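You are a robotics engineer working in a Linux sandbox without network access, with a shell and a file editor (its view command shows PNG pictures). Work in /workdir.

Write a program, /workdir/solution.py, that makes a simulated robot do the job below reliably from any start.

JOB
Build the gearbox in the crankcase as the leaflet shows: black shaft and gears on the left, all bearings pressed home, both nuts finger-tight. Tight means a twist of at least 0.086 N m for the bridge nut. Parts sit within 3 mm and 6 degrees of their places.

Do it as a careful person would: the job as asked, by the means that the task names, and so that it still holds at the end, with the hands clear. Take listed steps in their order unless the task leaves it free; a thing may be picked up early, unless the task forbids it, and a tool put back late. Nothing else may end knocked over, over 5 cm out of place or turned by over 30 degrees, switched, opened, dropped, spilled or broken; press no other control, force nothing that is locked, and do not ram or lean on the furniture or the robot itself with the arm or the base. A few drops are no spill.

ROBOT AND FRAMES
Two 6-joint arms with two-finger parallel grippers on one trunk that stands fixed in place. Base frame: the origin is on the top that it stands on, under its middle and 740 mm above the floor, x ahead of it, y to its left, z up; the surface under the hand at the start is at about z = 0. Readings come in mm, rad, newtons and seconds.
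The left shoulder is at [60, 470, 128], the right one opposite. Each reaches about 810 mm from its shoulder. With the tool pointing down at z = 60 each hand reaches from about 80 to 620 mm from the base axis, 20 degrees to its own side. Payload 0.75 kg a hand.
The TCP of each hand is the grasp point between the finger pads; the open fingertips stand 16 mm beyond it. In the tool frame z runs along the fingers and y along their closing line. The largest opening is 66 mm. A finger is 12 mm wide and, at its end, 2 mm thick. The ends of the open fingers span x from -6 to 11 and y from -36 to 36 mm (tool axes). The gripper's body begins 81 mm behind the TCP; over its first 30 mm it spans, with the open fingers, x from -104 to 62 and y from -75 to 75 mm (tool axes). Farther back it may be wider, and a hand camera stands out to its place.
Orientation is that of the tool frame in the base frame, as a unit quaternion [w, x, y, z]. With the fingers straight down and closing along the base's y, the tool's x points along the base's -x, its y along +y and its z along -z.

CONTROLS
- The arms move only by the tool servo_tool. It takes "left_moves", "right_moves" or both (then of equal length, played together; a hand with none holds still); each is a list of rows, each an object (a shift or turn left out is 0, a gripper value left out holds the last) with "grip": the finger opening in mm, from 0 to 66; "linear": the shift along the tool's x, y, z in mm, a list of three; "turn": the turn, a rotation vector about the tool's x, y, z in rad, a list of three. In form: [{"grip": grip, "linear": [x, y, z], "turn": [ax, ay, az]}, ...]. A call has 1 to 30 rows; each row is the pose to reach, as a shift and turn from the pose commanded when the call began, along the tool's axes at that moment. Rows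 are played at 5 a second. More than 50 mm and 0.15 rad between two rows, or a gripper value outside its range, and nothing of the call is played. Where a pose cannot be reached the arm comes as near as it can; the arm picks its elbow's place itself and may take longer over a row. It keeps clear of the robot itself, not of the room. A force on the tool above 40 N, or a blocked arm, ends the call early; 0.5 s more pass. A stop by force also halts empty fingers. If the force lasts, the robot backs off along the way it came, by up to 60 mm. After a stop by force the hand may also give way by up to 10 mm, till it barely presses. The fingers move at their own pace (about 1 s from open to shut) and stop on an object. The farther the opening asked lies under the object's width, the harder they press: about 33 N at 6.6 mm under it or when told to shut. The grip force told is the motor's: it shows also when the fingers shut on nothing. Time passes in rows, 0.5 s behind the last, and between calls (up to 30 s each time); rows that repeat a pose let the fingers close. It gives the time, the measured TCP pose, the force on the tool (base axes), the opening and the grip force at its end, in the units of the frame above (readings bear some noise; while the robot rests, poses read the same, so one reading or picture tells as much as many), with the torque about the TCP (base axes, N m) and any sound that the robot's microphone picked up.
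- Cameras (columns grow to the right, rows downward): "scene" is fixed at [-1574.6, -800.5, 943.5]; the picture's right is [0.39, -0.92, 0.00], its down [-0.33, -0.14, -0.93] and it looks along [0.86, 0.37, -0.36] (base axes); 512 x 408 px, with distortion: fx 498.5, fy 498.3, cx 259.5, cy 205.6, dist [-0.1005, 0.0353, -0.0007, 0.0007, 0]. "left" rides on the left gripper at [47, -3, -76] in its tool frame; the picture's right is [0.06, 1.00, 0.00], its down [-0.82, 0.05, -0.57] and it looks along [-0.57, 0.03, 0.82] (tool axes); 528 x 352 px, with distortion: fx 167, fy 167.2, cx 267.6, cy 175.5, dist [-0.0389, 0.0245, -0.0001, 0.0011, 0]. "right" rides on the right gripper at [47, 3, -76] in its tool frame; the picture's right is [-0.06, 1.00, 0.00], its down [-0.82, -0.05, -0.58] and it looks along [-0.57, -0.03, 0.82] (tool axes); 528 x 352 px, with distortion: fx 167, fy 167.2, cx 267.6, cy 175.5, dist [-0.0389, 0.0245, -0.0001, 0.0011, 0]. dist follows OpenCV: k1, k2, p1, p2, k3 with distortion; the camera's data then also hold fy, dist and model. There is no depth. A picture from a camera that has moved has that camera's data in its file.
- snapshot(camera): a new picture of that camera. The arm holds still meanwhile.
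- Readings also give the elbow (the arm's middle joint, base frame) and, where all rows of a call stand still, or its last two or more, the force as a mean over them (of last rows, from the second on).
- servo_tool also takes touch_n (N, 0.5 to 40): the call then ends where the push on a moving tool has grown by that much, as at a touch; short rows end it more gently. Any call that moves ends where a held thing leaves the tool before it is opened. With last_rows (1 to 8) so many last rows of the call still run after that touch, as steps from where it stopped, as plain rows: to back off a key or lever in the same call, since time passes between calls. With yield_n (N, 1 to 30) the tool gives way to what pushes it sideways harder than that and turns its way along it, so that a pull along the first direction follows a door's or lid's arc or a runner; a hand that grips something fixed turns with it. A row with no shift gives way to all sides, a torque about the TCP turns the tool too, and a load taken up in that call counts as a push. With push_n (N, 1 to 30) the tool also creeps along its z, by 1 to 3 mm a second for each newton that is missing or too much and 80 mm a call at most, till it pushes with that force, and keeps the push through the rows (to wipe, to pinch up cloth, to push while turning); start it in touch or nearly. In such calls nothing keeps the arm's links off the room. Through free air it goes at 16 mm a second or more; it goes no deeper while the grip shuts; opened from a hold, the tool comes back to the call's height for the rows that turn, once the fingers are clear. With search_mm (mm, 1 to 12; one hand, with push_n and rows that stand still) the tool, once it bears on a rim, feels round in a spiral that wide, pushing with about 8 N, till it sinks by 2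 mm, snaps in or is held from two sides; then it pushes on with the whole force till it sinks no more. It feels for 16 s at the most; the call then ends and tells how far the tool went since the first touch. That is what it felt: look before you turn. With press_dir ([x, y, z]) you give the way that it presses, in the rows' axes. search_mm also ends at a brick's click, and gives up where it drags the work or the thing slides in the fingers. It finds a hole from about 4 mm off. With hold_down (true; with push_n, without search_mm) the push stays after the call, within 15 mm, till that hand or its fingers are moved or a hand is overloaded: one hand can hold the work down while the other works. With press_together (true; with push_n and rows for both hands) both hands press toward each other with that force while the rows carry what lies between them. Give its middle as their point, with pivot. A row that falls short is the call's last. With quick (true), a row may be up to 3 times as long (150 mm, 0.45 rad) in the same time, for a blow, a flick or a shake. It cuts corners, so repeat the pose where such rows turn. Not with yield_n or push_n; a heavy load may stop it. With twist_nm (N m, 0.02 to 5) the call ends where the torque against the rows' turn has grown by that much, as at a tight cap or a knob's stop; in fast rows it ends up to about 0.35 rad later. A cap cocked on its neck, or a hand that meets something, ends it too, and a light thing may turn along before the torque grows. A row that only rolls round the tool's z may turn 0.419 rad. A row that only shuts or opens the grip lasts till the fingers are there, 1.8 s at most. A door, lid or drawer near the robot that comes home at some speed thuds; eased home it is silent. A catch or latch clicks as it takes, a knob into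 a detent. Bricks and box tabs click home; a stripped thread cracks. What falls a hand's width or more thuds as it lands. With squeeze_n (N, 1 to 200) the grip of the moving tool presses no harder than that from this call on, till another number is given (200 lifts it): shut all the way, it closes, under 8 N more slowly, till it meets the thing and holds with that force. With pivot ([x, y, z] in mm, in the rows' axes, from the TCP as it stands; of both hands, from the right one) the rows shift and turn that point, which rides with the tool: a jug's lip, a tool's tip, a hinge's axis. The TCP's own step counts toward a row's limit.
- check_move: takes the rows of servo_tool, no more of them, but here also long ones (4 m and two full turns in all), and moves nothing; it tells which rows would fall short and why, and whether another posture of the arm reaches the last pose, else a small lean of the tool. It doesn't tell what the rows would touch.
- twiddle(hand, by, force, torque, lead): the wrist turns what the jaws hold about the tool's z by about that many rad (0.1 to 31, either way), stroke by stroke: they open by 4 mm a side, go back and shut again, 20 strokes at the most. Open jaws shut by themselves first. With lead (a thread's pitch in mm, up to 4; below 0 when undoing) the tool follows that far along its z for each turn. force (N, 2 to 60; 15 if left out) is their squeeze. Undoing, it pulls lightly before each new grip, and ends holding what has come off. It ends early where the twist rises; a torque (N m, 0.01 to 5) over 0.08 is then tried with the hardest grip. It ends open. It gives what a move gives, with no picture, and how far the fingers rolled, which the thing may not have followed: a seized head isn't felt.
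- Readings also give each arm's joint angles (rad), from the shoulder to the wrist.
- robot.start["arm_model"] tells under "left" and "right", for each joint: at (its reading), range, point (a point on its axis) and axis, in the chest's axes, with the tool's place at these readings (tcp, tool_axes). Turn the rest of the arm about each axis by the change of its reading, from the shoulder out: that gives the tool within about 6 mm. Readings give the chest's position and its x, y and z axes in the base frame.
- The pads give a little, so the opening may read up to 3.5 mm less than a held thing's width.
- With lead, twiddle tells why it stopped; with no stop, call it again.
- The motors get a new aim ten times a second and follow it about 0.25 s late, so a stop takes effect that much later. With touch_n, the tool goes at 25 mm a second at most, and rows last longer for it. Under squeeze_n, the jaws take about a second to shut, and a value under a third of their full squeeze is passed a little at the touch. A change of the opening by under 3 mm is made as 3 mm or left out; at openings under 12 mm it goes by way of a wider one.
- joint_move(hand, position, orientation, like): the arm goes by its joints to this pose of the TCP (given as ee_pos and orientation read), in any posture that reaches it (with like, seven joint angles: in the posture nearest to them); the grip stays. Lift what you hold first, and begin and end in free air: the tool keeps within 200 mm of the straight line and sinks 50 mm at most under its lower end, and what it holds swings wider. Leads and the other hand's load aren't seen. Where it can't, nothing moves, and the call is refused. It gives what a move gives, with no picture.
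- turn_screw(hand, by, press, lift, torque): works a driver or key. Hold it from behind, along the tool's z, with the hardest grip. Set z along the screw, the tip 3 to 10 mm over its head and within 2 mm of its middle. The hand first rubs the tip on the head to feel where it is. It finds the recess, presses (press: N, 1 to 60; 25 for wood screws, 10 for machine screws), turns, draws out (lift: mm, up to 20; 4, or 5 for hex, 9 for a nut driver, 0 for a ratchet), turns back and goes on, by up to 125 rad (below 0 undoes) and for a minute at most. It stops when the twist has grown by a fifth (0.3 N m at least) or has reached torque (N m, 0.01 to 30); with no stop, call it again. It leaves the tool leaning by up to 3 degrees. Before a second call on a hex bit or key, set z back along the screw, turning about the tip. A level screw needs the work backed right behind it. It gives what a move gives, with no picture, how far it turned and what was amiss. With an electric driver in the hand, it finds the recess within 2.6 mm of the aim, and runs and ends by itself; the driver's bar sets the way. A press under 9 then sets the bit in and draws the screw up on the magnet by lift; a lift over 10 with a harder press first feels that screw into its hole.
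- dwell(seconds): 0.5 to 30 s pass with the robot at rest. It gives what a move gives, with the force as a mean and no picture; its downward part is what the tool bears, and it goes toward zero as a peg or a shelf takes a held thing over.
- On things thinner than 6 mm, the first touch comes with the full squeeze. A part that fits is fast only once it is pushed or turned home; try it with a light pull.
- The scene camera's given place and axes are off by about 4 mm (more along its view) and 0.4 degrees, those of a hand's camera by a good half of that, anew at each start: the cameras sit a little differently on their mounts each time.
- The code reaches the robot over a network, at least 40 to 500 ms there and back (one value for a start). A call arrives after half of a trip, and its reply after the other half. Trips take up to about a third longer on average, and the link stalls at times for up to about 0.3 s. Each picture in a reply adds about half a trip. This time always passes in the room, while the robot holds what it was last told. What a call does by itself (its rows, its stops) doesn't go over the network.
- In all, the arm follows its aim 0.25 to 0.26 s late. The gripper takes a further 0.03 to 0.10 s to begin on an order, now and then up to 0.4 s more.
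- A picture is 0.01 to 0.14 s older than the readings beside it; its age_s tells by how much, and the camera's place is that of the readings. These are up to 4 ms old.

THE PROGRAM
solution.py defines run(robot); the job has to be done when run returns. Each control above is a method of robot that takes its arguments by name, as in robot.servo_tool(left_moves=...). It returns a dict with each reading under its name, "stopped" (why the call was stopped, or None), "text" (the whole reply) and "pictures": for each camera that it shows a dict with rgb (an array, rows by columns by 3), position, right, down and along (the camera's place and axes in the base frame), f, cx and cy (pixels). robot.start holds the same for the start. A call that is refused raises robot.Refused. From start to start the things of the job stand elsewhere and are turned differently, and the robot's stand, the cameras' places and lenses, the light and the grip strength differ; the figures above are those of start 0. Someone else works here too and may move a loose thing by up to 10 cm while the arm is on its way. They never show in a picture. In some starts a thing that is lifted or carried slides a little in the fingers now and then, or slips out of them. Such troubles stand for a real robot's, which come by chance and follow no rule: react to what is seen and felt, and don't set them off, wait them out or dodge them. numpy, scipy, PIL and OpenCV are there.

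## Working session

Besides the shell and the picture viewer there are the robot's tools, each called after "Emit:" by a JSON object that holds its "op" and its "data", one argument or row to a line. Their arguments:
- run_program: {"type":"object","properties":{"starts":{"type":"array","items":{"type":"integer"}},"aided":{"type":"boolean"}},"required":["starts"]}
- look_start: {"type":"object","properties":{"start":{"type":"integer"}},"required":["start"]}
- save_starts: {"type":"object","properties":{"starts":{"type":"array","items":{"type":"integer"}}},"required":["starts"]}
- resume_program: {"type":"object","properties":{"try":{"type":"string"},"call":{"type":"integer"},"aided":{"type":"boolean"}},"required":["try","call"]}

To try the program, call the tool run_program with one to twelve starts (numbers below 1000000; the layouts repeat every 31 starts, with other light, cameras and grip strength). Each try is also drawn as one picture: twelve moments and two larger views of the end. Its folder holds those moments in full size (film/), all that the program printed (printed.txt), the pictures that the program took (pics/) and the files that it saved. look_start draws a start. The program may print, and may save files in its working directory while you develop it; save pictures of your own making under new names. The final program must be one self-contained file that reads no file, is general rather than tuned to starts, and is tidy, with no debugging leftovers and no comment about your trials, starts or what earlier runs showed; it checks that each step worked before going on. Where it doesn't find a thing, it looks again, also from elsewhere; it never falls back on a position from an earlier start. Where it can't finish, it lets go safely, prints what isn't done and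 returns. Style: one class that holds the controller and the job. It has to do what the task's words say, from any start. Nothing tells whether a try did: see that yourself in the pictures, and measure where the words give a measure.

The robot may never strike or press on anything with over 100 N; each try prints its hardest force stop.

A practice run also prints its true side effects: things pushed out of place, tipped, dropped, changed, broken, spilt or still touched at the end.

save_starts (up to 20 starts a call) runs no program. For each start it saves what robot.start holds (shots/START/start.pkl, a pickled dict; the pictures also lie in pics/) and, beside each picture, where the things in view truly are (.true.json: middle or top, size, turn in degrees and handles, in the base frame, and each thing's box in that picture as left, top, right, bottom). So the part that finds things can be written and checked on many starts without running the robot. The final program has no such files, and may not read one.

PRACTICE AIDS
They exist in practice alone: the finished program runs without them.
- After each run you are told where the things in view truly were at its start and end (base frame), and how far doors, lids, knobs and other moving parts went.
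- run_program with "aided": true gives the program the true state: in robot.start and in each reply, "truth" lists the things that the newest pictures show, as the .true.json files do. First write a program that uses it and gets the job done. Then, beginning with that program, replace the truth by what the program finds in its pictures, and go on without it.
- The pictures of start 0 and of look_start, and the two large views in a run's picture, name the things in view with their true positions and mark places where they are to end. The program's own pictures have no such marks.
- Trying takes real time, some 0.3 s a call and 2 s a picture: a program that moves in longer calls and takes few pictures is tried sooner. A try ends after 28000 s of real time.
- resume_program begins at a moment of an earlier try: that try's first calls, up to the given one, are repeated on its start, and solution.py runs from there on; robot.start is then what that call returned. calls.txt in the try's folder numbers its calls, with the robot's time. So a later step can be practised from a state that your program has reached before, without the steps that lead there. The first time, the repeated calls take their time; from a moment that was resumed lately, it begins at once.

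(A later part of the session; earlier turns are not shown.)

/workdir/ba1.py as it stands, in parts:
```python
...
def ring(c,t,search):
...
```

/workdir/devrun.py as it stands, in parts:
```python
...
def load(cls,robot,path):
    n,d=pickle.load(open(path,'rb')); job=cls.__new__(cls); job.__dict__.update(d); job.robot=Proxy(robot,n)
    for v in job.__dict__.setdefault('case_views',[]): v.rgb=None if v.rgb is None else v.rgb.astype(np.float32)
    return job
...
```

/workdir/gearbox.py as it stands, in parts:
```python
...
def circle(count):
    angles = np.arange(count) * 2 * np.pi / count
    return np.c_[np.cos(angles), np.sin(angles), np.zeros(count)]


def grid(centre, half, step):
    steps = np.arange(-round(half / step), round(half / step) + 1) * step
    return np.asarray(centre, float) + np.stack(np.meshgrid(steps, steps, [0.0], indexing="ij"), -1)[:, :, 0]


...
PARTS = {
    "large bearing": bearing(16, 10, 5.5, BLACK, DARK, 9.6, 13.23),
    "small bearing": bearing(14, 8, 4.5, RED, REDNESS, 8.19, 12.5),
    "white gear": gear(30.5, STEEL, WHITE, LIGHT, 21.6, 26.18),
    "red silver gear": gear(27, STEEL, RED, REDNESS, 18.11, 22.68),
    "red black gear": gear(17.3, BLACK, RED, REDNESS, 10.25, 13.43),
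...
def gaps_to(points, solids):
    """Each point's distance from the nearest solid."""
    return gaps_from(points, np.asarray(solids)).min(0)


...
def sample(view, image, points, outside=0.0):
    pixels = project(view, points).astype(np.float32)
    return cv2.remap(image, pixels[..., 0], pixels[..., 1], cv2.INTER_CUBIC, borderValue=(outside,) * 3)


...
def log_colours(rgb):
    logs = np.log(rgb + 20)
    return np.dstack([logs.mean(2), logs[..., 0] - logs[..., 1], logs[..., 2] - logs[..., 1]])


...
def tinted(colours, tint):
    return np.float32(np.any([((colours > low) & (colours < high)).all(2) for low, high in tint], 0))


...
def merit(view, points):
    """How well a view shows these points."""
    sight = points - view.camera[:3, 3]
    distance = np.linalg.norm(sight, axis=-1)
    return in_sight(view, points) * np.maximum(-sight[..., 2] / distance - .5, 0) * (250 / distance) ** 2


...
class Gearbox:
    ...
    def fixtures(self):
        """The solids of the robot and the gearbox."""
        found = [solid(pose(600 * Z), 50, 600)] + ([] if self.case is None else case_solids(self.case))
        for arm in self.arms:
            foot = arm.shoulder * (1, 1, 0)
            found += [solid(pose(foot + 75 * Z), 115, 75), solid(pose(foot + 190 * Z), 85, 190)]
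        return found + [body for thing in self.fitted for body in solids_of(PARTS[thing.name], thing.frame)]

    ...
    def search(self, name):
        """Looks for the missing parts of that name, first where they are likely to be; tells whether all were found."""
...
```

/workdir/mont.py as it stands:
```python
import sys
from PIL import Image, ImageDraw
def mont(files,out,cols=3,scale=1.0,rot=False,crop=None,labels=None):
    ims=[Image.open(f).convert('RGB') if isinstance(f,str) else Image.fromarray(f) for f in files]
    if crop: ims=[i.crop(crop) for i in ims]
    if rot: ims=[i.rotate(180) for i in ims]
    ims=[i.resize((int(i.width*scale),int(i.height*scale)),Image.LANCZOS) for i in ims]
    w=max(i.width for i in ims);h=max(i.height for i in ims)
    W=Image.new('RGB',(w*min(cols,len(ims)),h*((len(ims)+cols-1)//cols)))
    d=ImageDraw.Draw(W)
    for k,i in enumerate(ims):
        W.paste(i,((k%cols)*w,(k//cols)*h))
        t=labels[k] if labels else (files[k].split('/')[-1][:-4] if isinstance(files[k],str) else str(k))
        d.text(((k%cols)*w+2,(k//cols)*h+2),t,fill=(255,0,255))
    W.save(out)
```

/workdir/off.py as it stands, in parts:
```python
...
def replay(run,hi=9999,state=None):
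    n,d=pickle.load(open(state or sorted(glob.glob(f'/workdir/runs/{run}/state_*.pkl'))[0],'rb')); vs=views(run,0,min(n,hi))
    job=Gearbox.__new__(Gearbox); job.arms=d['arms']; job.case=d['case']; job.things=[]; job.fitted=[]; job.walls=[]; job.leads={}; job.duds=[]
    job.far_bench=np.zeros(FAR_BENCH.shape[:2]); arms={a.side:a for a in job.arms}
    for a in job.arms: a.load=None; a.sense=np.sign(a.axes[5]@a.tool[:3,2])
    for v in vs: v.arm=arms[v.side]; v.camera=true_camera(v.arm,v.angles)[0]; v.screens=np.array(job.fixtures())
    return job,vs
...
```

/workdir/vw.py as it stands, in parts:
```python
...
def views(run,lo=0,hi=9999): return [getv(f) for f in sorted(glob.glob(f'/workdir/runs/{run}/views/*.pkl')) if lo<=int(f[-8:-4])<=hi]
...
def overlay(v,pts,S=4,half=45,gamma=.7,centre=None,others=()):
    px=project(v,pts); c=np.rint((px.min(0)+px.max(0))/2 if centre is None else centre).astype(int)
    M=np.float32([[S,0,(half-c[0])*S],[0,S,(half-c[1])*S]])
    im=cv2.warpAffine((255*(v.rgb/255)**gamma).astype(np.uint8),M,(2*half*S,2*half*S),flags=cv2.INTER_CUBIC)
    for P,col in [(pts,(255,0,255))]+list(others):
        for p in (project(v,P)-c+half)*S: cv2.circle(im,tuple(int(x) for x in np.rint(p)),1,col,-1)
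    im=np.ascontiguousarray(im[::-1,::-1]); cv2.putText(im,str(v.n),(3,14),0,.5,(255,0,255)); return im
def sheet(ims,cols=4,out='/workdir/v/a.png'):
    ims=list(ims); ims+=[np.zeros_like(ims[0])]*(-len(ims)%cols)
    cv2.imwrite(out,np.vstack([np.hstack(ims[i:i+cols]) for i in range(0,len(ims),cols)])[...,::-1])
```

```bash
cd /workdir && cat runs/058_start99/log.txt | cut -c1-260 | tail -n +91; cat vw.py; cat off.py; ls runs/058_start99/views | head -50; cat shots/6/pics/*scene*.true.json 2>/dev/null | head -c 1500
```

```text
235 t=633   strays 224 nut [343.4 -77.2  24.9] 18 cpu 4 0.54  [344.4 -77.2  24. ] tilt 99 yaw 106 ; 0.40  [345.7 -81.5  26.1] tilt 135 yaw -20 ; 0.40  [344.9 -83.9  27.7] tilt 92 yaw -88 TRUE []
248 t=670   strays 235 nut [320.    0.   45.4] 125 cpu 40 0.88  [338.2  36.1  29.8] tilt 134 yaw 130 ; 0.84  [329.4 117.8  31.1] tilt 64 yaw -85 ; 0.82  [339.7  37.7  28.7] tilt 115 yaw -53 TRUE []
260 t=728   strays 248 nut [338.2  36.1  29.8] 18 cpu 5 0.82  [340.4  30.6  43.1] tilt 129 yaw -85 ; 0.76  [339.3  38.4  27.2] tilt 57 yaw -141 ; 0.73  [340.7  30.7  43.5] tilt 69 yaw -117 TRUE []
272 t=760   strays 260 nut [329.4 117.8  31.1] 18 cpu 5 0.74  [334.  128.   76.1] tilt 17 yaw 112 ; 0.71  [335.5 130.6  28.8] tilt 62 yaw -21 ; 0.71  [336.3 128.6  71.8] tilt 171 yaw 65 TRUE []
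283 t=792   strays 272 nut [339.7  37.7  28.7] 18 cpu 4 0.92  [340.3  35.9  24.1] tilt 125 yaw -48 ; 0.87  [339.   37.1  22.8] tilt 85 yaw 168 ; 0.84  [341.9  36.   31.4] tilt 82 yaw 20 TRUE []
Traceback (most recent call last):
  File "/workdir/dev.py", line 71, in go
    try: job.run()
         ~~~~~~~^^
  File "/workdir/gearbox.py", line 2036, in run
    if self.attempt(self.explore) and self.attempt(self.lay_out, steps):
                                      ~~~~~~~~~~~~^^^^^^^^^^^^^^^^^^^^^
  File "/workdir/inj2.py", line 27, in attempt
    ok=Dev.attempt(s,action,*a)
  File "/workdir/dev.py", line 28, in attempt
    if action.__name__ not in('fit','clear_fallen'): return Gearbox.attempt(s,action,*a)
                                                            ~~~~~~~~~~~~~~~^^^^^^^^^^^^^
  File "/workdir/gearbox.py", line 2012, in attempt
    action(*arguments)
    ~~~~~~^^^^^^^^^^^^
  File "/workdir/dev.py", line 26, in lay_out
    else: Gearbox.lay_out(s,steps)
          ~~~~~~~~~~~~~~~^^^^^^^^^
  File "/workdir/gearbox.py", line 2028, in lay_out
    self.search(name)
    ~~~~~~~~~~~^^^^^^
  File "/workdir/gearbox.py", line 1536, in search
    self.hunt(name, ([] if self.fitted else near) + bench(225)[:2 if "shaft" in name else None])
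    ~~~~~~~~~^^^^^^^^^^^^^^^^^^^^^^^^^^^^^^^^^^^^^^^^^^^^^^^^^^^^^^^^^^^^^^^^^^^^^^^^^^^^^^^^^^^
  File "/workdir/gearbox.py", line 1517, in hunt
    for score, frame in self.strays(name, point * (1, 1, 0) + RIM_Z * Z, 125, (140, 170))[:3]:
                        ~~~~~~~~~~~^^^^^^^^^^^^^^^^^^^^^^^^^^^^^^^^^^^^^^^^^^^^^^^^^^^^^^
  File "/workdir/dev.py", line 41, in strays
    n=s.robot.n; t=time.process_time(); r=Gearbox.strays(s,name,point,half,*a,**k)
                                          ~~~~~~~~~~~~~~^^^^^^^^^^^^^^^^^^^^^^^^^^
  File "/workdir/gearbox.py", line 1472, in strays
    kind, views, fits = PARTS[name], self.look_round(point, heights), []
                                     ~~~~~~~~~~~~~~~^^^^^^^^^^^^^^^^
  File "/workdir/gearbox.py", line 1464, in look_round
    if self.travel(arm, tool_pose(point, yaw, lean) @ pose(-Z * height), grip=OPEN, room=12):
       ~~~~~~~~~~~^^^^^^^^^^^^^^^^^^^^^^^^^^^^^^^^^^^^^^^^^^^^^^^^^^^^^^^^^^^^^^^^^^^^^^^^^^
  File "/workdir/dev.py", line 64, in travel
    ok=Gearbox.travel(s,arm,goal,*a,**k)
  File "/workdir/gearbox.py", line 1249, in travel
    self.park(other)
    ~~~~~~~~~^^^^^^^
  File "/workdir/gearbox.py", line 1256, in park
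    self.travel(arm, self.home(arm))
    ~~~~~~~~~~~^^^^^^^^^^^^^^^^^^^^^
  File "/workdir/dev.py", line 64, in travel
    ok=Gearbox.travel(s,arm,goal,*a,**k)
  File "/workdir/gearbox.py", line 1251, in travel
    return any(not self.steer(arm, goal, via=self.route(arm, angles, gap, heights), rest=3, grip=grip)
  File "/workdir/gearbox.py", line 1251, in <genexpr>
    return any(not self.steer(arm, goal, via=self.route(arm, angles, gap, heights), rest=3, grip=grip)
                   ~~~~~~~~~~^^^^^^^^^^^^^^^^^^^^^^^^^^^^^^^^^^^^^^^^^^^^^^^^^^^^^^^^^^^^^^^^^^^^^^^^^
  File "/workdir/gearbox.py", line 1144, in steer
    stopped = self.shift(arm, goal, via=via, **options)
  File "/workdir/gearbox.py", line 1139, in shift
    return self.play(arm, [*via, start + lead, angles + load + lead], **options)
           ~~~~~~~~~^^^^^^^^^^^^^^^^^^^^^^^^^^^^^^^^^^^^^^^^^^^^^^^^^^^^^^^^^^^^
  File "/workdir/gearbox.py", line 1110, in play
    stopped = self.call("servo_tool", **{arm.side + "_moves": rows}, **options)
  File "/workdir/inj2.py", line 16, in call
    return Dev.call(s,control,**k)
           ~~~~~~~~^^^^^^^^^^^^^^^
  File "/workdir/dev.py", line 16, in call
    if s.robot.t>s.cap: raise SystemExit('time cap')
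                        ^^^^^^^^^^^^^^^^^^^^^^^^^^^^
SystemExit: time cap

284 t=801 END
284 STATE end t=801
import pickle,glob,numpy as np,cv2
from gearbox import *
from mont import mont
np.set_printoptions(linewidth=200,suppress=True,precision=2)
def getv(f):
    d=pickle.load(open(f,'rb')); v=Record(**d); v.img=v.rgb; v.rgb=v.rgb.astype(np.float32); v.colours=against_bench(v.rgb); v.clear=clear_of_fingers(v)
    if 'screens' not in d: v.screens=np.array([solid(pose(600*Z),50,600)]+([] if v.case is None else [solid(v.case@pose((0,s,t)),r,t) for s in(STUD_Y,-STUD_Y) for r,t in((10,100),(4,124))]))
    return v
def views(run,lo=0,hi=9999): return [getv(f) for f in sorted(glob.glob(f'/workdir/runs/{run}/views/*.pkl')) if lo<=int(f[-8:-4])<=hi]
def show(vs,cols=3,scale=1,crop=None,out='/workdir/v/a.png'): mont([v.img for v in vs],out,cols=cols,scale=scale,rot=True,crop=crop,labels=[str(v.n) for v in vs])
if __name__=='__main__':
    import sys
    a=sys.argv; vs=views(a[1],int(a[2]),int(a[3])); mode=a[4] if len(a)>4 else ''
    if mode=='z': show(vs,cols=4,scale=1.9,crop=(165,60,365,250))
    elif mode=='s': show(vs,cols=4,scale=.72)
    else: show(vs)
    print([v.n for v in vs])
def fixed(v,spread=(1,1,1,.003,.003,.003)):
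    rays=track_bolt_holes(v,v.case,4)
    if len(rays)>=2: v.camera,miss=refine_camera(v,np.array(list(rays.values())),bolt_holes(v.case)[list(rays)],list(spread))
    return len(rays)
def overlay(v,pts,S=4,half=45,gamma=.7,centre=None,others=()):
    px=project(v,pts); c=np.rint((px.min(0)+px.max(0))/2 if centre is None else centre).astype(int)
    M=np.float32([[S,0,(half-c[0])*S],[0,S,(half-c[1])*S]])
    im=cv2.warpAffine((255*(v.rgb/255)**gamma).astype(np.uint8),M,(2*half*S,2*half*S),flags=cv2.INTER_CUBIC)
    for P,col in [(pts,(255,0,255))]+list(others):
        for p in (project(v,P)-c+half)*S: cv2.circle(im,tuple(int(x) for x in np.rint(p)),1,col,-1)
    im=np.ascontiguousarray(im[::-1,::-1]); cv2.putText(im,str(v.n),(3,14),0,.5,(255,0,255)); return im
def sheet(ims,cols=4,out='/workdir/v/a.png'):
    ims=list(ims); ims+=[np.zeros_like(ims[0])]*(-len(ims)%cols)
    cv2.imwrite(out,np.vstack([np.hstack(ims[i:i+cols]) for i in range(0,len(ims),cols)])[...,::-1])
"""offline replay of survey views -> list of things, compared with the truth.  off.py [starts...]"""
import sys,time,os
os.environ.setdefault('OMP_NUM_THREADS','1'); os.environ.setdefault('OPENBLAS_NUM_THREADS','1')
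from vw import *
cv2.setNumThreads(1)
TN={'large bearing':'large bearing','small bearing':'small bearing','spacer':'brass spacer','white gear':'white ringed silver gear','sprocket':'front sprocket','nut':'bridge nut','bridge':'bearing bridge','main shaft':'main shaft','output shaft':'output shaft','board':'shaft board'}
for c in('red','yellow','blue'):
    for b in('silver','black'): TN[f'{c} {b} gear']=f'{c} ringed {b} gear'
RUN={s:'045_start%d'%s for s in(2,3,10,14,5,0,4,7)}; RUN.update({s:'047_start%d'%s for s in(1,6,8,9,11,12,13,15,16,17,18,19)})
HI={2:84,3:86,10:82,14:86,5:84,0:86,4:82,7:84}
def replay(run,hi=9999,state=None):
    n,d=pickle.load(open(state or sorted(glob.glob(f'/workdir/runs/{run}/state_*.pkl'))[0],'rb')); vs=views(run,0,min(n,hi))
    job=Gearbox.__new__(Gearbox); job.arms=d['arms']; job.case=d['case']; job.things=[]; job.fitted=[]; job.walls=[]; job.leads={}; job.duds=[]
    job.far_bench=np.zeros(FAR_BENCH.shape[:2]); arms={a.side:a for a in job.arms}
    for a in job.arms: a.load=None; a.sense=np.sign(a.axes[5]@a.tool[:3,2])
    for v in vs: v.arm=arms[v.side]; v.camera=true_camera(v.arm,v.angles)[0]; v.screens=np.array(job.fixtures())
    return job,vs
def truths(vs):
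    T=[]
    for v in vs:
        for t in v.truth or []:
            if not any(u['name']==t['name'] and np.linalg.norm(np.subtract(u['centre'],t['centre']))<8 for u in T): T.append(t)
    return T
def fdesc(name,f): return '%-14s %s tilt %3.0f yaw %4.0f'%(name,middle(PARTS[name],f).round(0),np.degrees(np.arccos(min(1,f[2,2]))),np.degrees(np.arctan2(f[1,2],f[0,2]) if lies(f) else heading(f)))
def align(job,T):
    P=[(middle(PARTS[t.name],t.frame)[:2]@(1,1j),complex(*u['centre'][:2])) for t in job.things for u in T if PARTS[t.name].rings and u['name']==TN[t.name]]
    P=np.array([p for p in P if abs(p[0]-p[1])<25]); a,b=np.polyfit(P[:,1],P[:,0],1)
    for u in T: z=complex(*u['centre'][:2])*a+b; u['at']=np.array([z.real,z.imag,u['centre'][2]])
def err(name,f,T): return min([np.linalg.norm(middle(PARTS[name],f)-u['at']) for u in T if u['name']==TN[name]]+[999])
def stock(job,vs):
    f=f'/workdir/v/rings{job.case[0,3]:.3f}.pkl'
    if os.path.exists(f): job.things=pickle.load(open(f,'rb'))
    else:
        for v in vs: job.list_rings(v,RINGED)
        pickle.dump(job.things,open(f,'wb'))
    job.take_stock(vs)
def one(s):
    job,vs=replay(RUN[s],HI.get(s,9999)); t0=time.process_time(); DEBUG.clear(); stock(job,vs); T=truths(vs); align(job,T)
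    out=['== start %d cpu %.0f case %s missing %s'%(s,time.process_time()-t0,job.case[:2,3].round(),[(k,[u['at'].round().tolist() for u in T if u['name']==TN[k]]) for k in PARTS if job.missing(k)])]
    out+=['   OFF %.1f '%err(t.name,t.frame,T)+fdesc(t.name,t.frame) for t in job.things if 3.5<err(t.name,t.frame,T)<(39 if t.name in('nut','small bearing','board') else 9999)]
    sc=lambda k,good:max([sh+x/2 for n,x,sh,f in DEBUG if n==k and (min([np.linalg.norm(middle(PARTS[k],f)-middle(PARTS[k],t.frame)) for t in job.loose(k)]+[99])<8)==good]+[0])
    o=[u['at'] for u in T if u['name']=='output shaft']; out[0]+=' board->shaft %s'%[carry(invert(b.frame),o[0]).round()[:2] for b in job.loose('board')]
    out[0]+='\n   '+' '.join('%s %.2f/%.2f'%(k[:4],sc(k,True),sc(k,False)) for k in SHAPED)
    pickle.dump((job,T,list(DEBUG)),open(f'/workdir/v/stock{s}.pkl','wb')); return '\n'.join(out)
if __name__=='__main__':
    from multiprocessing import Pool
    with Pool(2) as p:
        for o in p.imap(one,[int(a) for a in sys.argv[1:]] or range(20)): print(o,flush=True)
0004.pkl
0006.pkl
0008.pkl
0010.pkl
0012.pkl
0014.pkl
0017.pkl
0020.pkl
0022.pkl
0024.pkl
0026.pkl
0028.pkl
0030.pkl
0032.pkl
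0034.pkl
0036.pkl
0039.pkl
0041.pkl
0043.pkl
0045.pkl
0048.pkl
0050.pkl
0052.pkl
0054.pkl
0056.pkl
0058.pkl
0061.pkl
0064.pkl
0066.pkl
0068.pkl
0070.pkl
0072.pkl
0074.pkl
0076.pkl
0078.pkl
0080.pkl
0083.pkl
0085.pkl
0087.pkl
0089.pkl
0091.pkl
0093.pkl
0096.pkl
0098.pkl
0100.pkl
0103.pkl
0105.pkl
0108.pkl
0110.pkl
0113.pkl
{"time_s": 0.0, "things": [{"name": "main shaft", "centre": [338.0, 130.0, 42.0], "size": [28.0, 27.0, 83.0], "yaw": 59.0, "tilt": 0, "foot_top_z": [0.0, 84.0], "box": [230, 212, 234, 226]}, {"name": "output shaft", "centre": [436.0, 142.0, 56.0], "size": [21.0, 21.0, 97.0], "yaw": -78.0, "tilt": 0, "foot_top_z": [7.0, 104.0], "box": [235, 204, 238, 217]}, {"name": "white ringed silver gear", "centre": [199.0, -329.0, 6.0], "size": [61.0, 61.0, 12.0], "yaw": -104.0, "tilt": 0, "foot_top_z": [0.0, 12.0], "box": [293, 242, 304, 249]}, {"name": "red ringed black gear", "centre": [186.0, 145.0, 6.0], "size": [35.0, 34.0, 12.0], "yaw": -133.0, "tilt": 0, "foot_top_z": [0.0, 12.0]}, {"name": "red ringed silver gear", "centre": [382.0, -216.0, 6.0], "size": [54.0, 54.0, 12.0], "yaw": -109.0, "tilt": 0, "foot_top_z": [0.0, 12.0], "box": [284, 228, 294, 233]}, {"name": "yellow ringed black gear", "centre": [136.0, 322.0, 6.0], "size": [40.0, 40.0, 12.0], "yaw": 27.0, "tilt": 0, "foot_top_z": [0.0, 12.0], "box": [184, 231, 191, 235]}, {"name": "yellow ringed silver gear", "centre": [278.0, -243.0, 6.0], "size": [49.0, 49.0, 12.0], "yaw": 169.0, "tilt": 0, "foot_top_z": [0.0, 12.0], "box": [283, 235, 292, 240]}, {"name": "blue ringed black gear", "centre": [155.0, -75.0, 6.0], "size": [45.0, 45.0, 12.0], "yaw": 56.0, "tilt": 0, "foot_top_z": [0.0, 12.0], "box": [248, 240, 256, 245]}, {"name": "blue ringed silver gear", "centre": [216.0, -423.0, 6.0], "size": [43.0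, 44.0, 12.0], "yaw": -
```

```bash
cd /workdir && head -30 runs/057_start68/log.txt | cut -c1-160; grep -n "nut" runs/057_start68/log.txt | head; python3 -c "
import json
for t in json.load(open([f for f in __import__('glob').glob('shots/6/pics/*scene*.true.json')][0]))['things']: print(t['name'],t['centre'],t.get('size'))
"; grep -h "missing" runs/05[3678]_*/log.txt | cut -c1-150
```

```text
89 t=217 EXPLORED cpu 50 case [271.6 -51.    0. ] missing []
     red silver gear [ 377.1 -217.4    6. ] tilt 0 yaw 0
     blue black gear [150.9 -76.1   6. ] tilt 0 yaw -0
     red black gear [181.9 144.3   6. ] tilt 0 yaw 0
     yellow silver gear [ 273.4 -244.3    6. ] tilt 0 yaw 0
     large bearing [232.5  84.5   5. ] tilt 0 yaw 0
     large bearing [257.1 236.9   5. ] tilt 0 yaw 0
     yellow black gear [133.8 321.3   6. ] tilt 0 yaw 0
     small bearing [338.1 387.7   3.3] tilt 1 yaw -0
     small bearing [409.  267.8   4. ] tilt 0 yaw -0
     white gear [ 193.8 -329.6    6.3] tilt 1 yaw -0
     blue silver gear [ 210.3 -423.6    6. ] tilt 0 yaw -0
     board [424.9 174.3   8. ] tilt 0 yaw 102
     bridge [ 380.5 -448.     5. ] tilt 0 yaw 92
     sprocket [ 121.2 -197.4    6. ] tilt 0 yaw -7
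     main shaft [334.1 129.2  41.5] tilt 0 yaw 0
     output shaft [432.5 140.6  56. ] tilt 0 yaw 0
     spacer [515.8 344.    4. ] tilt 0 yaw 0
     spacer [157.4 254.6   4. ] tilt 0 yaw -0
     nut [ 259.  -313.9    5. ] tilt 0 yaw 0
     nut [ 251.5 -561.     5. ] tilt 0 yaw -0
89 STATE ('clear_fallen', 'output shaft', -21) t=217
89 t=217 BEGIN clear_fallen output shaft -21
89 t=217 OK clear_fallen output shaft -21 cpu 0 
89 STATE ('clear_fallen', 'main shaft', 21) t=217
89 t=217 BEGIN clear_fallen main shaft 21
89 t=217 OK clear_fallen main shaft 21 cpu 0 
89 STATE ('fit', 'large bearing', -21) t=217
89 t=217 BEGIN fit large bearing -21
89 t=217 take left large bearing [257.1 236.9   5. ] tilt 0 yaw 0 grip yaw -0.52 lean 0.10
20:     nut [ 259.  -313.9    5. ] tilt 0 yaw 0
21:     nut [ 251.5 -561.     5. ] tilt 0 yaw -0
215:671 STATE ('fit', 'nut', -82) t=1153
216:671 t=1153 BEGIN fit nut -82
217:671 t=1153 take right nut [ 259.  -313.9    5. ] tilt 0 yaw 0 grip yaw 0.26 lean 0.00
246:754 t=1314 OK fit nut -82 cpu 2 []
247:754 STATE ('fit', 'nut', 82) t=1314
248:754 t=1314 BEGIN fit nut 82
249:754 t=1314 take right nut [ 251.5 -561.     5. ] tilt 0 yaw -0 grip yaw -1.05 lean -0.15
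251:762 t=1333 put_down right nut [120. -30.   5.] tilt 0 yaw 97
main shaft [338.0, 130.0, 42.0] [28.0, 27.0, 83.0]
output shaft [436.0, 142.0, 56.0] [21.0, 21.0, 97.0]
white ringed silver gear [199.0, -329.0, 6.0] [61.0, 61.0, 12.0]
red ringed black gear [186.0, 145.0, 6.0] [35.0, 34.0, 12.0]
red ringed silver gear [382.0, -216.0, 6.0] [54.0, 54.0, 12.0]
yellow ringed black gear [136.0, 322.0, 6.0] [40.0, 40.0, 12.0]
yellow ringed silver gear [278.0, -243.0, 6.0] [49.0, 49.0, 12.0]
blue ringed black gear [155.0, -75.0, 6.0] [45.0, 45.0, 12.0]
blue ringed silver gear [216.0, -423.0, 6.0] [43.0, 44.0, 12.0]
brass spacer [162.0, 256.0, 4.0] [24.0, 24.0, 8.0]
brass spacer [518.0, 346.0, 4.0] [24.0, 24.0, 8.0]
bearing bridge [386.0, -446.0, 5.0] [186.0, 41.0, 10.0]
front sprocket [127.0, -197.0, 6.0] [59.0, 59.0, 12.0]
large bearing [237.0, 86.0, 5.0] [32.0, 32.0, 10.0]
large bearing [261.0, 238.0, 5.0] [32.0, 32.0, 10.0]
small bearing [412.0, 270.0, 4.0] [28.0, 28.0, 8.0]
89 t=212 EXPLORED cpu 85 case [277.   51.4   0. ] missing ['nut']
91 t=217 EXPLORED cpu 71 case [273.2 144.5   0. ] missing []
91 t=222 EXPLORED cpu 72 case [279.6 148.5   0. ] missing []
91 t=228 EXPLORED cpu 86 case [275.1 152.3   0. ] missing []
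91 t=220 EXPLORED cpu 57 case [282.4 147.2   0. ] missing []
91 t=215 EXPLORED cpu 73 case [276.8   2.5   0. ] missing []
89 t=223 EXPLORED cpu 70 case [276.   53.7   0. ] missing []
89 t=214 EXPLORED cpu 71 case [273.9  99.    0. ] missing []
91 t=216 EXPLORED cpu 88 case [274.4 150.5   0. ] missing ['yellow black gear', 'main shaft']
91 t=232 EXPLORED cpu 88 case [225.6  97.4   0. ] missing ['blue silver gear']
89 t=222 EXPLORED cpu 71 case [277.1 -48.2   0. ] missing []
89 t=228 EXPLORED cpu 86 case [278.3 -51.8   0. ] missing ['nut', 'main shaft']
91 t=227 EXPLORED cpu 40 case [282.7 146.9   0. ] missing []
91 t=212 EXPLORED cpu 40 case [274.7 150.7   0. ] missing ['yellow black gear']
89 t=214 EXPLORED cpu 57 case [277.9 -52.3   0. ] missing ['main shaft']
89 t=230 EXPLORED cpu 49 case [276.1 -51.5   0. ] missing []
89 t=209 EXPLORED cpu 48 case [276.7   1.4   0. ] missing ['blue silver gear']
89 t=217 EXPLORED cpu 50 case [271.6 -51.    0. ] missing []
89 t=205 EXPLORED cpu 47 case [271.9  51.6   0. ] missing []
89 t=211 EXPLORED cpu 40 case [274.  -45.8   0. ] missing []
93 t=219 EXPLORED cpu 48 case [ 278.3 -150.1    0. ] missing []
89 t=231 EXPLORED cpu 49 case [272.9 -53.    0. ] missing []
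89 t=205 EXPLORED cpu 48 case [280.9  50.2   0. ] missing []
91 t=209 EXPLORED cpu 58 case [274.9 153.6   0. ] missing []
89 t=245 EXPLORED cpu 73 case [272.4  51.4   0. ] missing []
    offset = self.trace(step) if step.begun and self.missing(step.name) else None
89 t=246 EXPLORED cpu 74 case [277.1   3.2   0. ] missing []
    offset = self.trace(step) if step.begun and self.missing(step.name) else None
89 t=235 EXPLORED cpu 72 case [275.9  53.6   0. ] missing []
    offset = self.trace(step) if step.begun and self.missing(step.name) else None
89 t=246 EXPLORED cpu 60 case [274.  -45.5   0. ] missing []
    offset = self.trace(step) if step.begun and self.missing(step.name) else None
89 t=219 EXPLORED cpu 74 case [274.1  98.6   0. ] missing []
    offset = self.trace(step) if step.begun and self.missing(step.name) else None
93 t=244 EXPLORED cpu 77 case [ 278.6 -149.7    0. ] missing []
    offset = self.trace(step) if step.begun and self.missing(step.name) else None
89 t=239 EXPLORED cpu 89 case [277.1  51.5   0. ] missing []
    offset = self.trace(step) if step.begun and self.missing(step.name) else None
89 t=233 EXPLORED cpu 76 case [275.9 -51.4   0. ] missing []
    offset = self.trace(step) if step.begun and self.missing(step.name) else None
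91 t=242 EXPLORED cpu 75 case [272.9 144.3   0. ] missing []
    offset = self.trace(step) if step.begun and self.missing(step.name) else None
91 t=253 EXPLORED cpu 75 case [280.1 148.5   0. ] missing ['yellow silver gear']
    offset = self.trace(step) if step.begun and self.missing(step.name) else None
89 t=225 EXPLORED cpu 74 case [277.1   1.7   0. ] missing []
    offset = self.trace(step) if step.begun and self.missing(step.name) else None
89 t=221 EXPLORED cpu 77 case [271.7 -50.7   0. ] missing ['sprocket', 'nut']
```

```bash
cd /workdir && cat > t_99.py <<'EOF'
from vw import *
import sys
run=sys.argv[1]; P=np.array([float(a) for a in sys.argv[2].split(',')])
ims=[]
for v in views(run,0,int(sys.argv[3])):
    m=merit(v,P)
    if m>.1:
        im=overlay(v,P+circle(8)*float(sys.argv[4]),S=4,half=30); 
        c=sample(v,v.colours,(P+np.array([[5.5,0,3],[-5.5,0,3],[0,5.5,3],[0,-5.5,3]]))[None])[0].mean(0)
        print(v.n,v.side,'merit %.2f'%m,c); ims.append(im)
sheet(ims[:18],cols=6)
EOF
python3 t_99.py 058_start99 251.5,-561,5 211 18
```

```text
78 right merit 0.18 [-0.52  0.2   0.03]
80 right merit 0.53 [-0.51  0.19  0.01]
146 right merit 0.10 [-0.91  0.2   0.04]
170 right merit 0.58 [-0.6   0.21  0.05]
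172 right merit 0.42 [-0.47  0.21  0.06]
188 right merit 0.38 [-0.8   0.23  0.04]
192 right merit 0.23 [-1.07  0.21  0.06]
```

View /workdir/v/a.png

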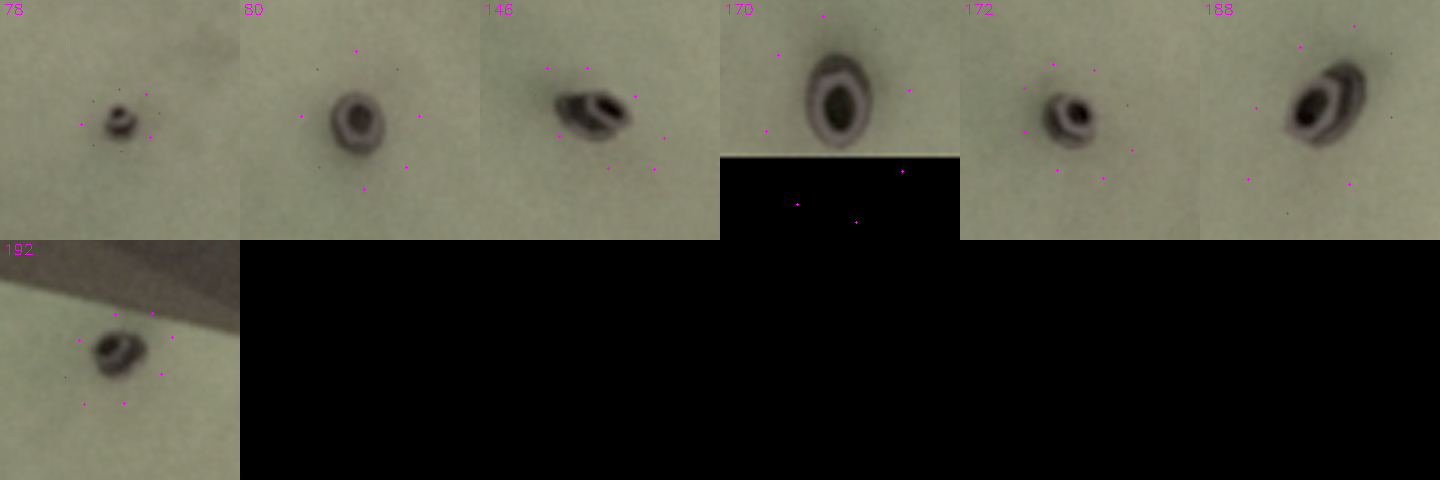

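```bash
cd /workdir && cat t_tint.py | head -40; ls runs | sed 's/_start.*//' | sort | uniq -c | tail -16; du -sh runs; df -h . | tail -1
```

```text
from off import *
import off,gearbox
VAR=[DARK_TINT,((-9,-9,.03),(-.3,9,9)),((-9,-9,.04),(-.22,9,9))]
RUNS=[(RUN[s],HI.get(s,9999)) for s in range(20)]+[('051_start%d'%s,9999) for s in(50,44,37)]
def one(a):
    job,vs=replay(*a); job.duds=[]; T=truths(vs)
    for v in vs: job.list_rings(v,RINGED); job.sight_bench(v)
    align(job,T); bench=grid((350,0,0),760,MAP_STEP); bench=bench[np.abs(bench[:,0,0]-350)<330]
    for name in SHAPED:
        if name not in('main shaft','nut'): job.list_shapes(vs,name,bench)
    base=list(job.things); out='%-12s'%a[0]
    for name in('main shaft','nut'):
        for tint in VAR:
            PARTS[name].tint=tint; job.things=list(base); DEBUG.clear(); job.list_shapes(vs,name,bench)
            L=sorted([(sh+x/2,middle(PARTS[name],f)) for n,x,sh,f in DEBUG],key=lambda e:-e[0]); K=[]
            for sc,p in L:
                if all(np.linalg.norm(p-q)>10 for _,q in K): K.append((sc,p))
            known=lambda p:min([np.linalg.norm(p-u['at']) for u in T if u['name']==TN[name]]+[99])<8
            out+=' | '+' '.join('%.2f%s'%(sc,'*' if known(p) else ' ') for sc,p in K[:PARTS[name].count+1])
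    return out
if __name__=='__main__':
    from multiprocessing import Pool
    with Pool(2) as p:
        for o in p.imap(one,RUNS): print(o,flush=True)
      1 040
      1 041
      1 042
      4 043
      3 044
      8 045
      1 046
     12 047
     12 048
     12 049
     12 050
     12 051
      1 052
     12 056
     12 057
     12 058
17G	runs
/dev/vda        252G   19G   63G  23% /
```

```bash
cd /workdir && cat > off2.py <<'EOF'
"""survey replay over all distinct starts"""
import os,re,json
os.environ.setdefault('OMP_NUM_THREADS','1'); os.environ.setdefault('OPENBLAS_NUM_THREADS','1')
from off import *
import gearbox
ALL={}
for d in sorted(glob.glob('/workdir/runs/0[4-9]*_start*')):
    r=os.path.basename(d); s=int(r.split('start')[1])
    if int(r[:3])>=45 and glob.glob(d+'/state_*.pkl') and os.path.exists(d+'/views/0004.pkl')+os.path.exists(d+'/views/0002.pkl')+os.path.exists(d+'/views/0003.pkl'):
        m=re.search(r'^(\d+) t=\d+ EXPLORED',open(d+'/log.txt').read(),re.M)
        if m and int(r[:3])>=45: ALL[s]=(r,int(m.group(1)))
def listed(r):
    out=[]
    for l in open(f'/workdir/runs/{r}/log.txt').read().split('EXPLORED')[1].split('\n')[1:]:
        m=re.match(r'^     ([a-z ]+) \[(.*?)\] tilt (\S+)',l)
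        if not m: break
        out.append((m.group(1),np.array(m.group(2).split(),float),float(m.group(3))))
    return out
def case_of(r): return np.array(re.search(r'case \[(.*?)\]',open(f'/workdir/runs/{r}/log.txt').read()).group(1).split(),float)
def reference(s,name):
    """places of that part in this start's layout, from all its runs, in this start's calibrated frame"""
    mine=listed(ALL[s][0]); ring=lambda L:{n:p for n,p,_ in L if 'gear' in n}; A=ring(mine); P=[]
    for t in ALL:
        if t%31==s%31:
            L=listed(ALL[t][0]); B=ring(L); k=[n for n in A if n in B]
            a,b=np.polyfit([B[n][:2]@(1,1j) for n in k],[A[n][:2]@(1,1j) for n in k],1)
            for n,p,tilt in L:
                if n==name: z=p[:2]@(1,1j)*a+b; P.append(np.array([z.real,z.imag,p[2]]))
    K=[]
    for p in P:
        g=[k for k in K if np.linalg.norm(k[0]-p)<12]
        g[0].append(p) if g else K.append([p])
    return [np.median(k,0) for k in sorted(K,key=len,reverse=True)[:PARTS[name].count]]
if __name__=='__main__':
    print(len(ALL),sorted(ALL)); print([s for s in ALL if len(reference(s,'nut'))<2])
EOF
python3 off2.py; cat > t_c2.py <<'EOF'
from off2 import *
def one(s):
    job,vs=replay(*ALL[s]); out='%3d'%s; R={}
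    for name,r,z in(('nut',5.5,3),('sprocket',18,2),('spacer',10.2,4)):
        for P in reference(s,name):
            C=[]
            for v in vs:
                if merit(v,P)>.15: C.append(sample(v,v.colours,(P+circle(12)*r+Z*z)[None])[0])
            if C: C=np.vstack(C); out+=' | %s n%2d %s'%(name[:3],len(C)//12,' '.join('%5.2f'%x for x in np.median(C,0))); R.setdefault(name,[]).append(C)
    return out,R
if __name__=='__main__':
    from multiprocessing import Pool
    D={}
    with Pool(2) as p:
        for s,(o,R) in zip(sorted(ALL),p.imap(one,sorted(ALL))): D[s]=R
    pickle.dump(D,open('v/colours.pkl','wb'))
    for name in('nut','sprocket','spacer'):
        M=np.array([(s,len(C)//12,*np.median(C,0),tinted(C[None],PARTS[name].tint).mean()) for s in D for C in D[s].get(name,[])])
        print(name,len(M)); print(np.percentile(M[:,1:],[0,5,25,50,75,95,100],axis=0)); print(M[np.argsort(M[:,-1])[:8]])
EOF
time python3 t_c2.py
```

```text
75 [0, 1, 2, 3, 4, 5, 6, 7, 8, 9, 10, 11, 12, 13, 14, 15, 16, 17, 18, 19, 31, 32, 33, 34, 35, 36, 37, 38, 39, 40, 41, 43, 44, 45, 46, 47, 48, 49, 50, 62, 63, 64, 65, 66, 67, 68, 69, 70, 71, 72, 73, 74, 75, 76, 77, 78, 79, 80, 81, 93, 94, 95, 96, 97, 98, 99, 100, 101, 102, 103, 104, 105, 106, 107, 112]
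[]
nut 150
[[ 1.   -1.03  0.03  0.02  0.42]
 [ 2.   -0.8   0.06  0.08  0.76]
 [ 3.   -0.7   0.07  0.11  0.88]
 [ 3.   -0.64  0.08  0.12  0.96]
 [ 5.   -0.57  0.09  0.13  1.  ]
 [ 6.   -0.47  0.1   0.13  1.  ]
 [ 8.   -0.37  0.22  0.14  1.  ]]
[[99.    2.   -0.56  0.2   0.02  0.42]
 [62.    5.   -0.37  0.09  0.13  0.7 ]
 [48.    4.   -0.54  0.09  0.13  0.71]
 [ 1.    3.   -0.72  0.08  0.1   0.72]
 [94.    3.   -0.56  0.09  0.12  0.75]
 [63.    3.   -0.57  0.07  0.11  0.75]
 [32.    3.   -0.6   0.07  0.11  0.75]
 [16.    6.   -0.44  0.08  0.12  0.75]]
sprocket 71
[[ 1.   -0.    0.08 -0.48  0.79]
 [ 1.    0.    0.11 -0.47  0.86]
 [ 2.    0.03  0.19 -0.46  0.93]
 [ 5.    0.22  0.28 -0.43  0.96]
 [ 5.5   0.42  0.29 -0.36  1.  ]
 [ 8.    0.47  0.3  -0.23  1.  ]
 [11.    0.52  0.31 -0.15  1.  ]]
[[  3.     2.     0.     0.29  -0.48   0.79]
 [  2.     5.     0.44   0.09  -0.15   0.8 ]
 [ 65.     1.     0.01   0.3   -0.47   0.83]
 [ 44.     6.     0.44   0.16  -0.29   0.86]
 [ 36.     5.     0.08   0.28  -0.44   0.87]
 [106.     7.     0.43   0.1   -0.17   0.89]
 [  5.     5.     0.07   0.29  -0.45   0.9 ]
 [ 39.     4.     0.06   0.3   -0.46   0.92]]
spacer 135
[[ 1.   -0.21  0.1  -0.42  0.61]
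 [ 1.   -0.14  0.13 -0.4   0.85]
 [ 3.   -0.09  0.18 -0.36  0.95]
 [ 4.   -0.04  0.23 -0.33  1.  ]
 [ 5.    0.28  0.25 -0.27  1.  ]
 [ 8.    0.42  0.26 -0.17  1.  ]
 [ 9.    0.48  0.28 -0.06  1.  ]]
[[100.     6.     0.04   0.2   -0.24   0.61]
 [  7.     6.     0.05   0.2   -0.2    0.62]
 [ 69.     6.     0.06   0.19  -0.2    0.62]
 [ 38.     6.     0.05   0.2   -0.23   0.62]
 [  3.     3.     0.32   0.13  -0.08   0.69]
 [ 34.     3.     0.33   0.13  -0.31   0.83]
 [ 95.     5.    -0.03   0.27  -0.42   0.85]
 [ 12.     8.     0.34   0.1   -0.1    0.85]]
real	1m23.995s
user	2m32.698s
sys	0m7.148s
```

```bash
cd /workdir && python3 t_99.py 058_start99 121,-197,6 89 36 && cp v/a.png v/b.png && python3 vw.py 058_start99 72 89 s
```

```text
56 right merit 0.14 [-0.12  0.42 -0.37]
58 right merit 0.28 [ 0.02  0.31 -0.35]
64 right merit 0.30 [-0.13  0.39 -0.51]
66 right merit 0.28 [ 0.11  0.36 -0.45]
68 right merit 0.21 [-0.05  0.38 -0.49]
85 right merit 0.20 [ 0.05  0.36 -0.5 ]
87 right merit 0.42 [-0.14  0.38 -0.54]
89 right merit 0.56 [-0.42  0.42 -0.54]
[72, 74, 76, 78, 80, 83, 85, 87, 89]
```

View /workdir/v/a.png

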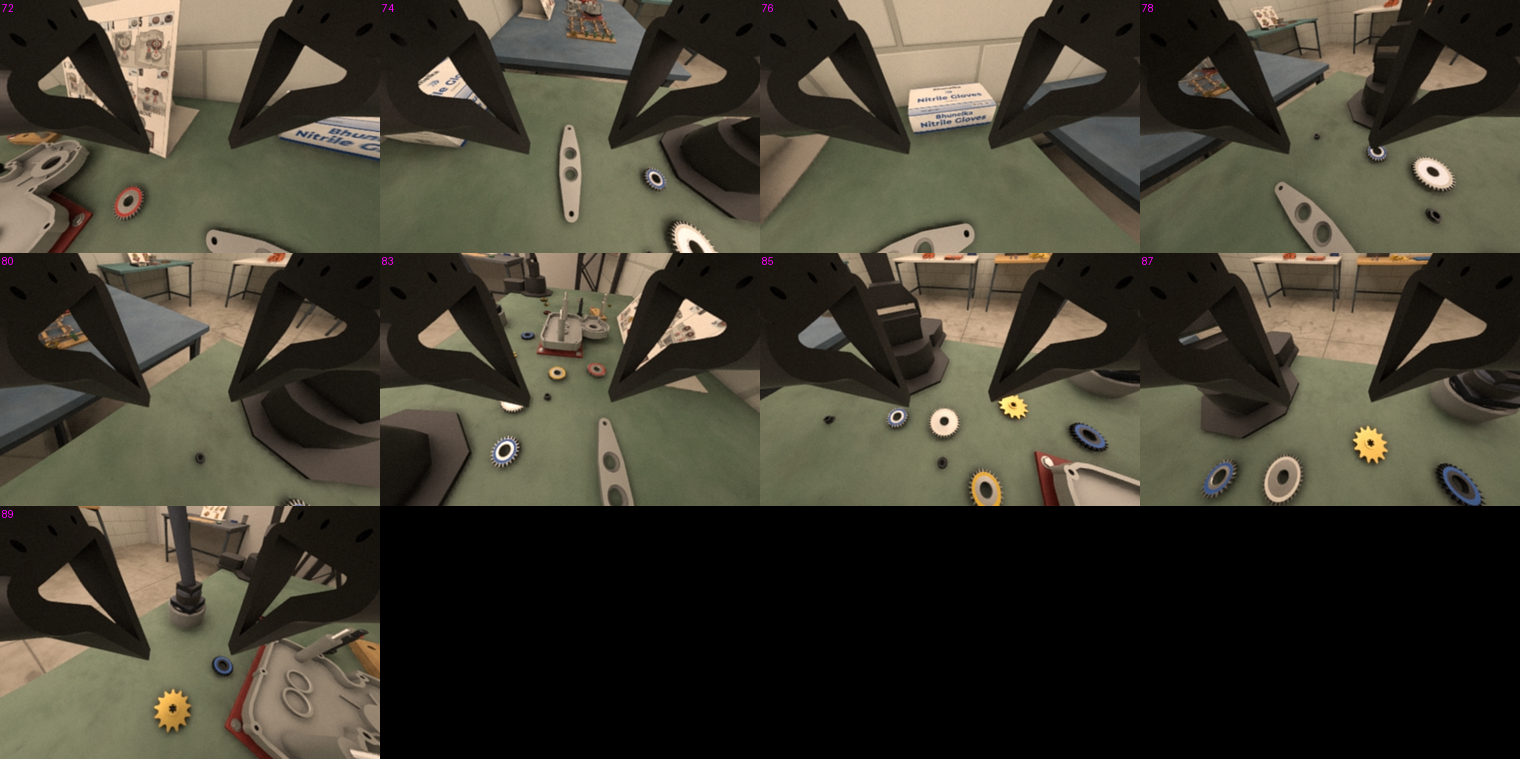

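```bash
cd /workdir && cat > t_c3.py <<'EOF'
from off2 import *
def one(s):
    job,vs=replay(*ALL[s]); R=[]
    S=np.array(job.fixtures()); pts=grid((280,0,0),560,20); pts=pts[np.abs(pts[:,0,0]-280)<150]; free=gaps_to(pts,S)>90
    for side in('left','right'):
        C=[];E=[]
        for v in vs:
            if v.side==side:
                m=(merit(v,pts)>.1)&free
                if m.sum()>10: C.append(np.median(sample(v,log_colours(v.rgb),pts)[m],0)); E.append(np.median(sample(v,v.colours,pts)[m],0))
        R.append((s,side=='left',*np.median(C,0),*np.abs(E).max(0)))
    return R
if __name__=='__main__':
    from multiprocessing import Pool
    with Pool(2) as p: M=np.array([r for R in p.imap(one,sorted(ALL)) for r in R])
    M=np.c_[M,M[:,3]+M[:,4]]; np.set_printoptions(precision=3)
    print(np.percentile(M[:,2:],[0,2,5,25,50,75,95,98,100],axis=0)); print(M[np.argsort(-M[:,3])[:8]]); print(M[np.argsort(-M[:,4])[:8]]); print(M[np.argsort(-M[:,6]-M[:,7])[:8]])
EOF
time python3 t_c3.py
```

```text
[[ 4.624 -0.195 -0.227  0.01   0.002  0.001 -0.339]
 [ 4.683 -0.187 -0.201  0.014  0.003  0.002 -0.325]
 [ 4.728 -0.177 -0.194  0.015  0.003  0.002 -0.318]
 [ 4.831 -0.139 -0.174  0.022  0.005  0.004 -0.295]
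 [ 4.901 -0.121 -0.157  0.027  0.007  0.006 -0.275]
 [ 4.985 -0.104 -0.136  0.036  0.013  0.01  -0.259]
 [ 5.108 -0.081 -0.094  0.053  0.234  0.036 -0.239]
 [ 5.14  -0.069 -0.068  0.267  0.292  0.193 -0.233]
 [ 5.261 -0.01  -0.06   0.319  0.301  0.224 -0.208]]
[[ 99.      0.      4.81   -0.01   -0.227   0.27    0.143   0.094  -0.237]
 [ 17.      0.      4.897  -0.049  -0.172   0.02    0.01    0.015  -0.221]
 [ 11.      0.      4.942  -0.064  -0.181   0.021   0.004   0.003  -0.245]
 [ 99.      1.      4.815  -0.069  -0.194   0.026   0.004   0.003  -0.263]
 [ 12.      0.      4.973  -0.073  -0.188   0.039   0.066   0.012  -0.261]
 [ 98.      0.      5.139  -0.075  -0.183   0.02    0.006   0.007  -0.258]
 [ 32.      1.      5.111  -0.077  -0.173   0.04    0.005   0.009  -0.249]
 [102.      0.      4.84   -0.081  -0.183   0.027   0.006   0.006  -0.264]]
[[50.     0.     5.046 -0.174 -0.06   0.036  0.011  0.01  -0.233]
 [ 8.     0.     5.117 -0.18  -0.062  0.019  0.013  0.006 -0.242]
 [50.     1.     4.98  -0.171 -0.065  0.025  0.177  0.018 -0.235]
 [39.     0.     4.903 -0.14  -0.068  0.028  0.004  0.007 -0.208]
 [81.     0.     5.043 -0.175 -0.075  0.044  0.006  0.009 -0.25 ]
 [39.     1.     4.878 -0.176 -0.082  0.022  0.007  0.006 -0.258]
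 [81.     1.     4.832 -0.146 -0.087  0.015  0.007  0.007 -0.233]
 [64.     0.     4.687 -0.182 -0.089  0.015  0.009  0.005 -0.271]]
[[ 95.      1.      4.858  -0.19   -0.127   0.307   0.291   0.222  -0.317]
 [ 64.      1.      4.802  -0.101  -0.154   0.267   0.28    0.224  -0.255]
 [ 33.      1.      4.839  -0.135  -0.161   0.319   0.285   0.213  -0.295]
 [  9.      1.      4.997  -0.162  -0.124   0.033   0.301   0.193  -0.287]
 [  2.      1.      4.935  -0.115  -0.17    0.241   0.292   0.192  -0.285]
 [ 71.      1.      4.913  -0.12   -0.141   0.041   0.296   0.187  -0.261]
 [112.      1.      4.933  -0.122  -0.174   0.015   0.293   0.02   -0.296]
 [ 19.      1.      5.045  -0.092  -0.157   0.109   0.287   0.009  -0.249]]
real	1m26.199s
user	2m41.042s
sys	0m6.125s
```

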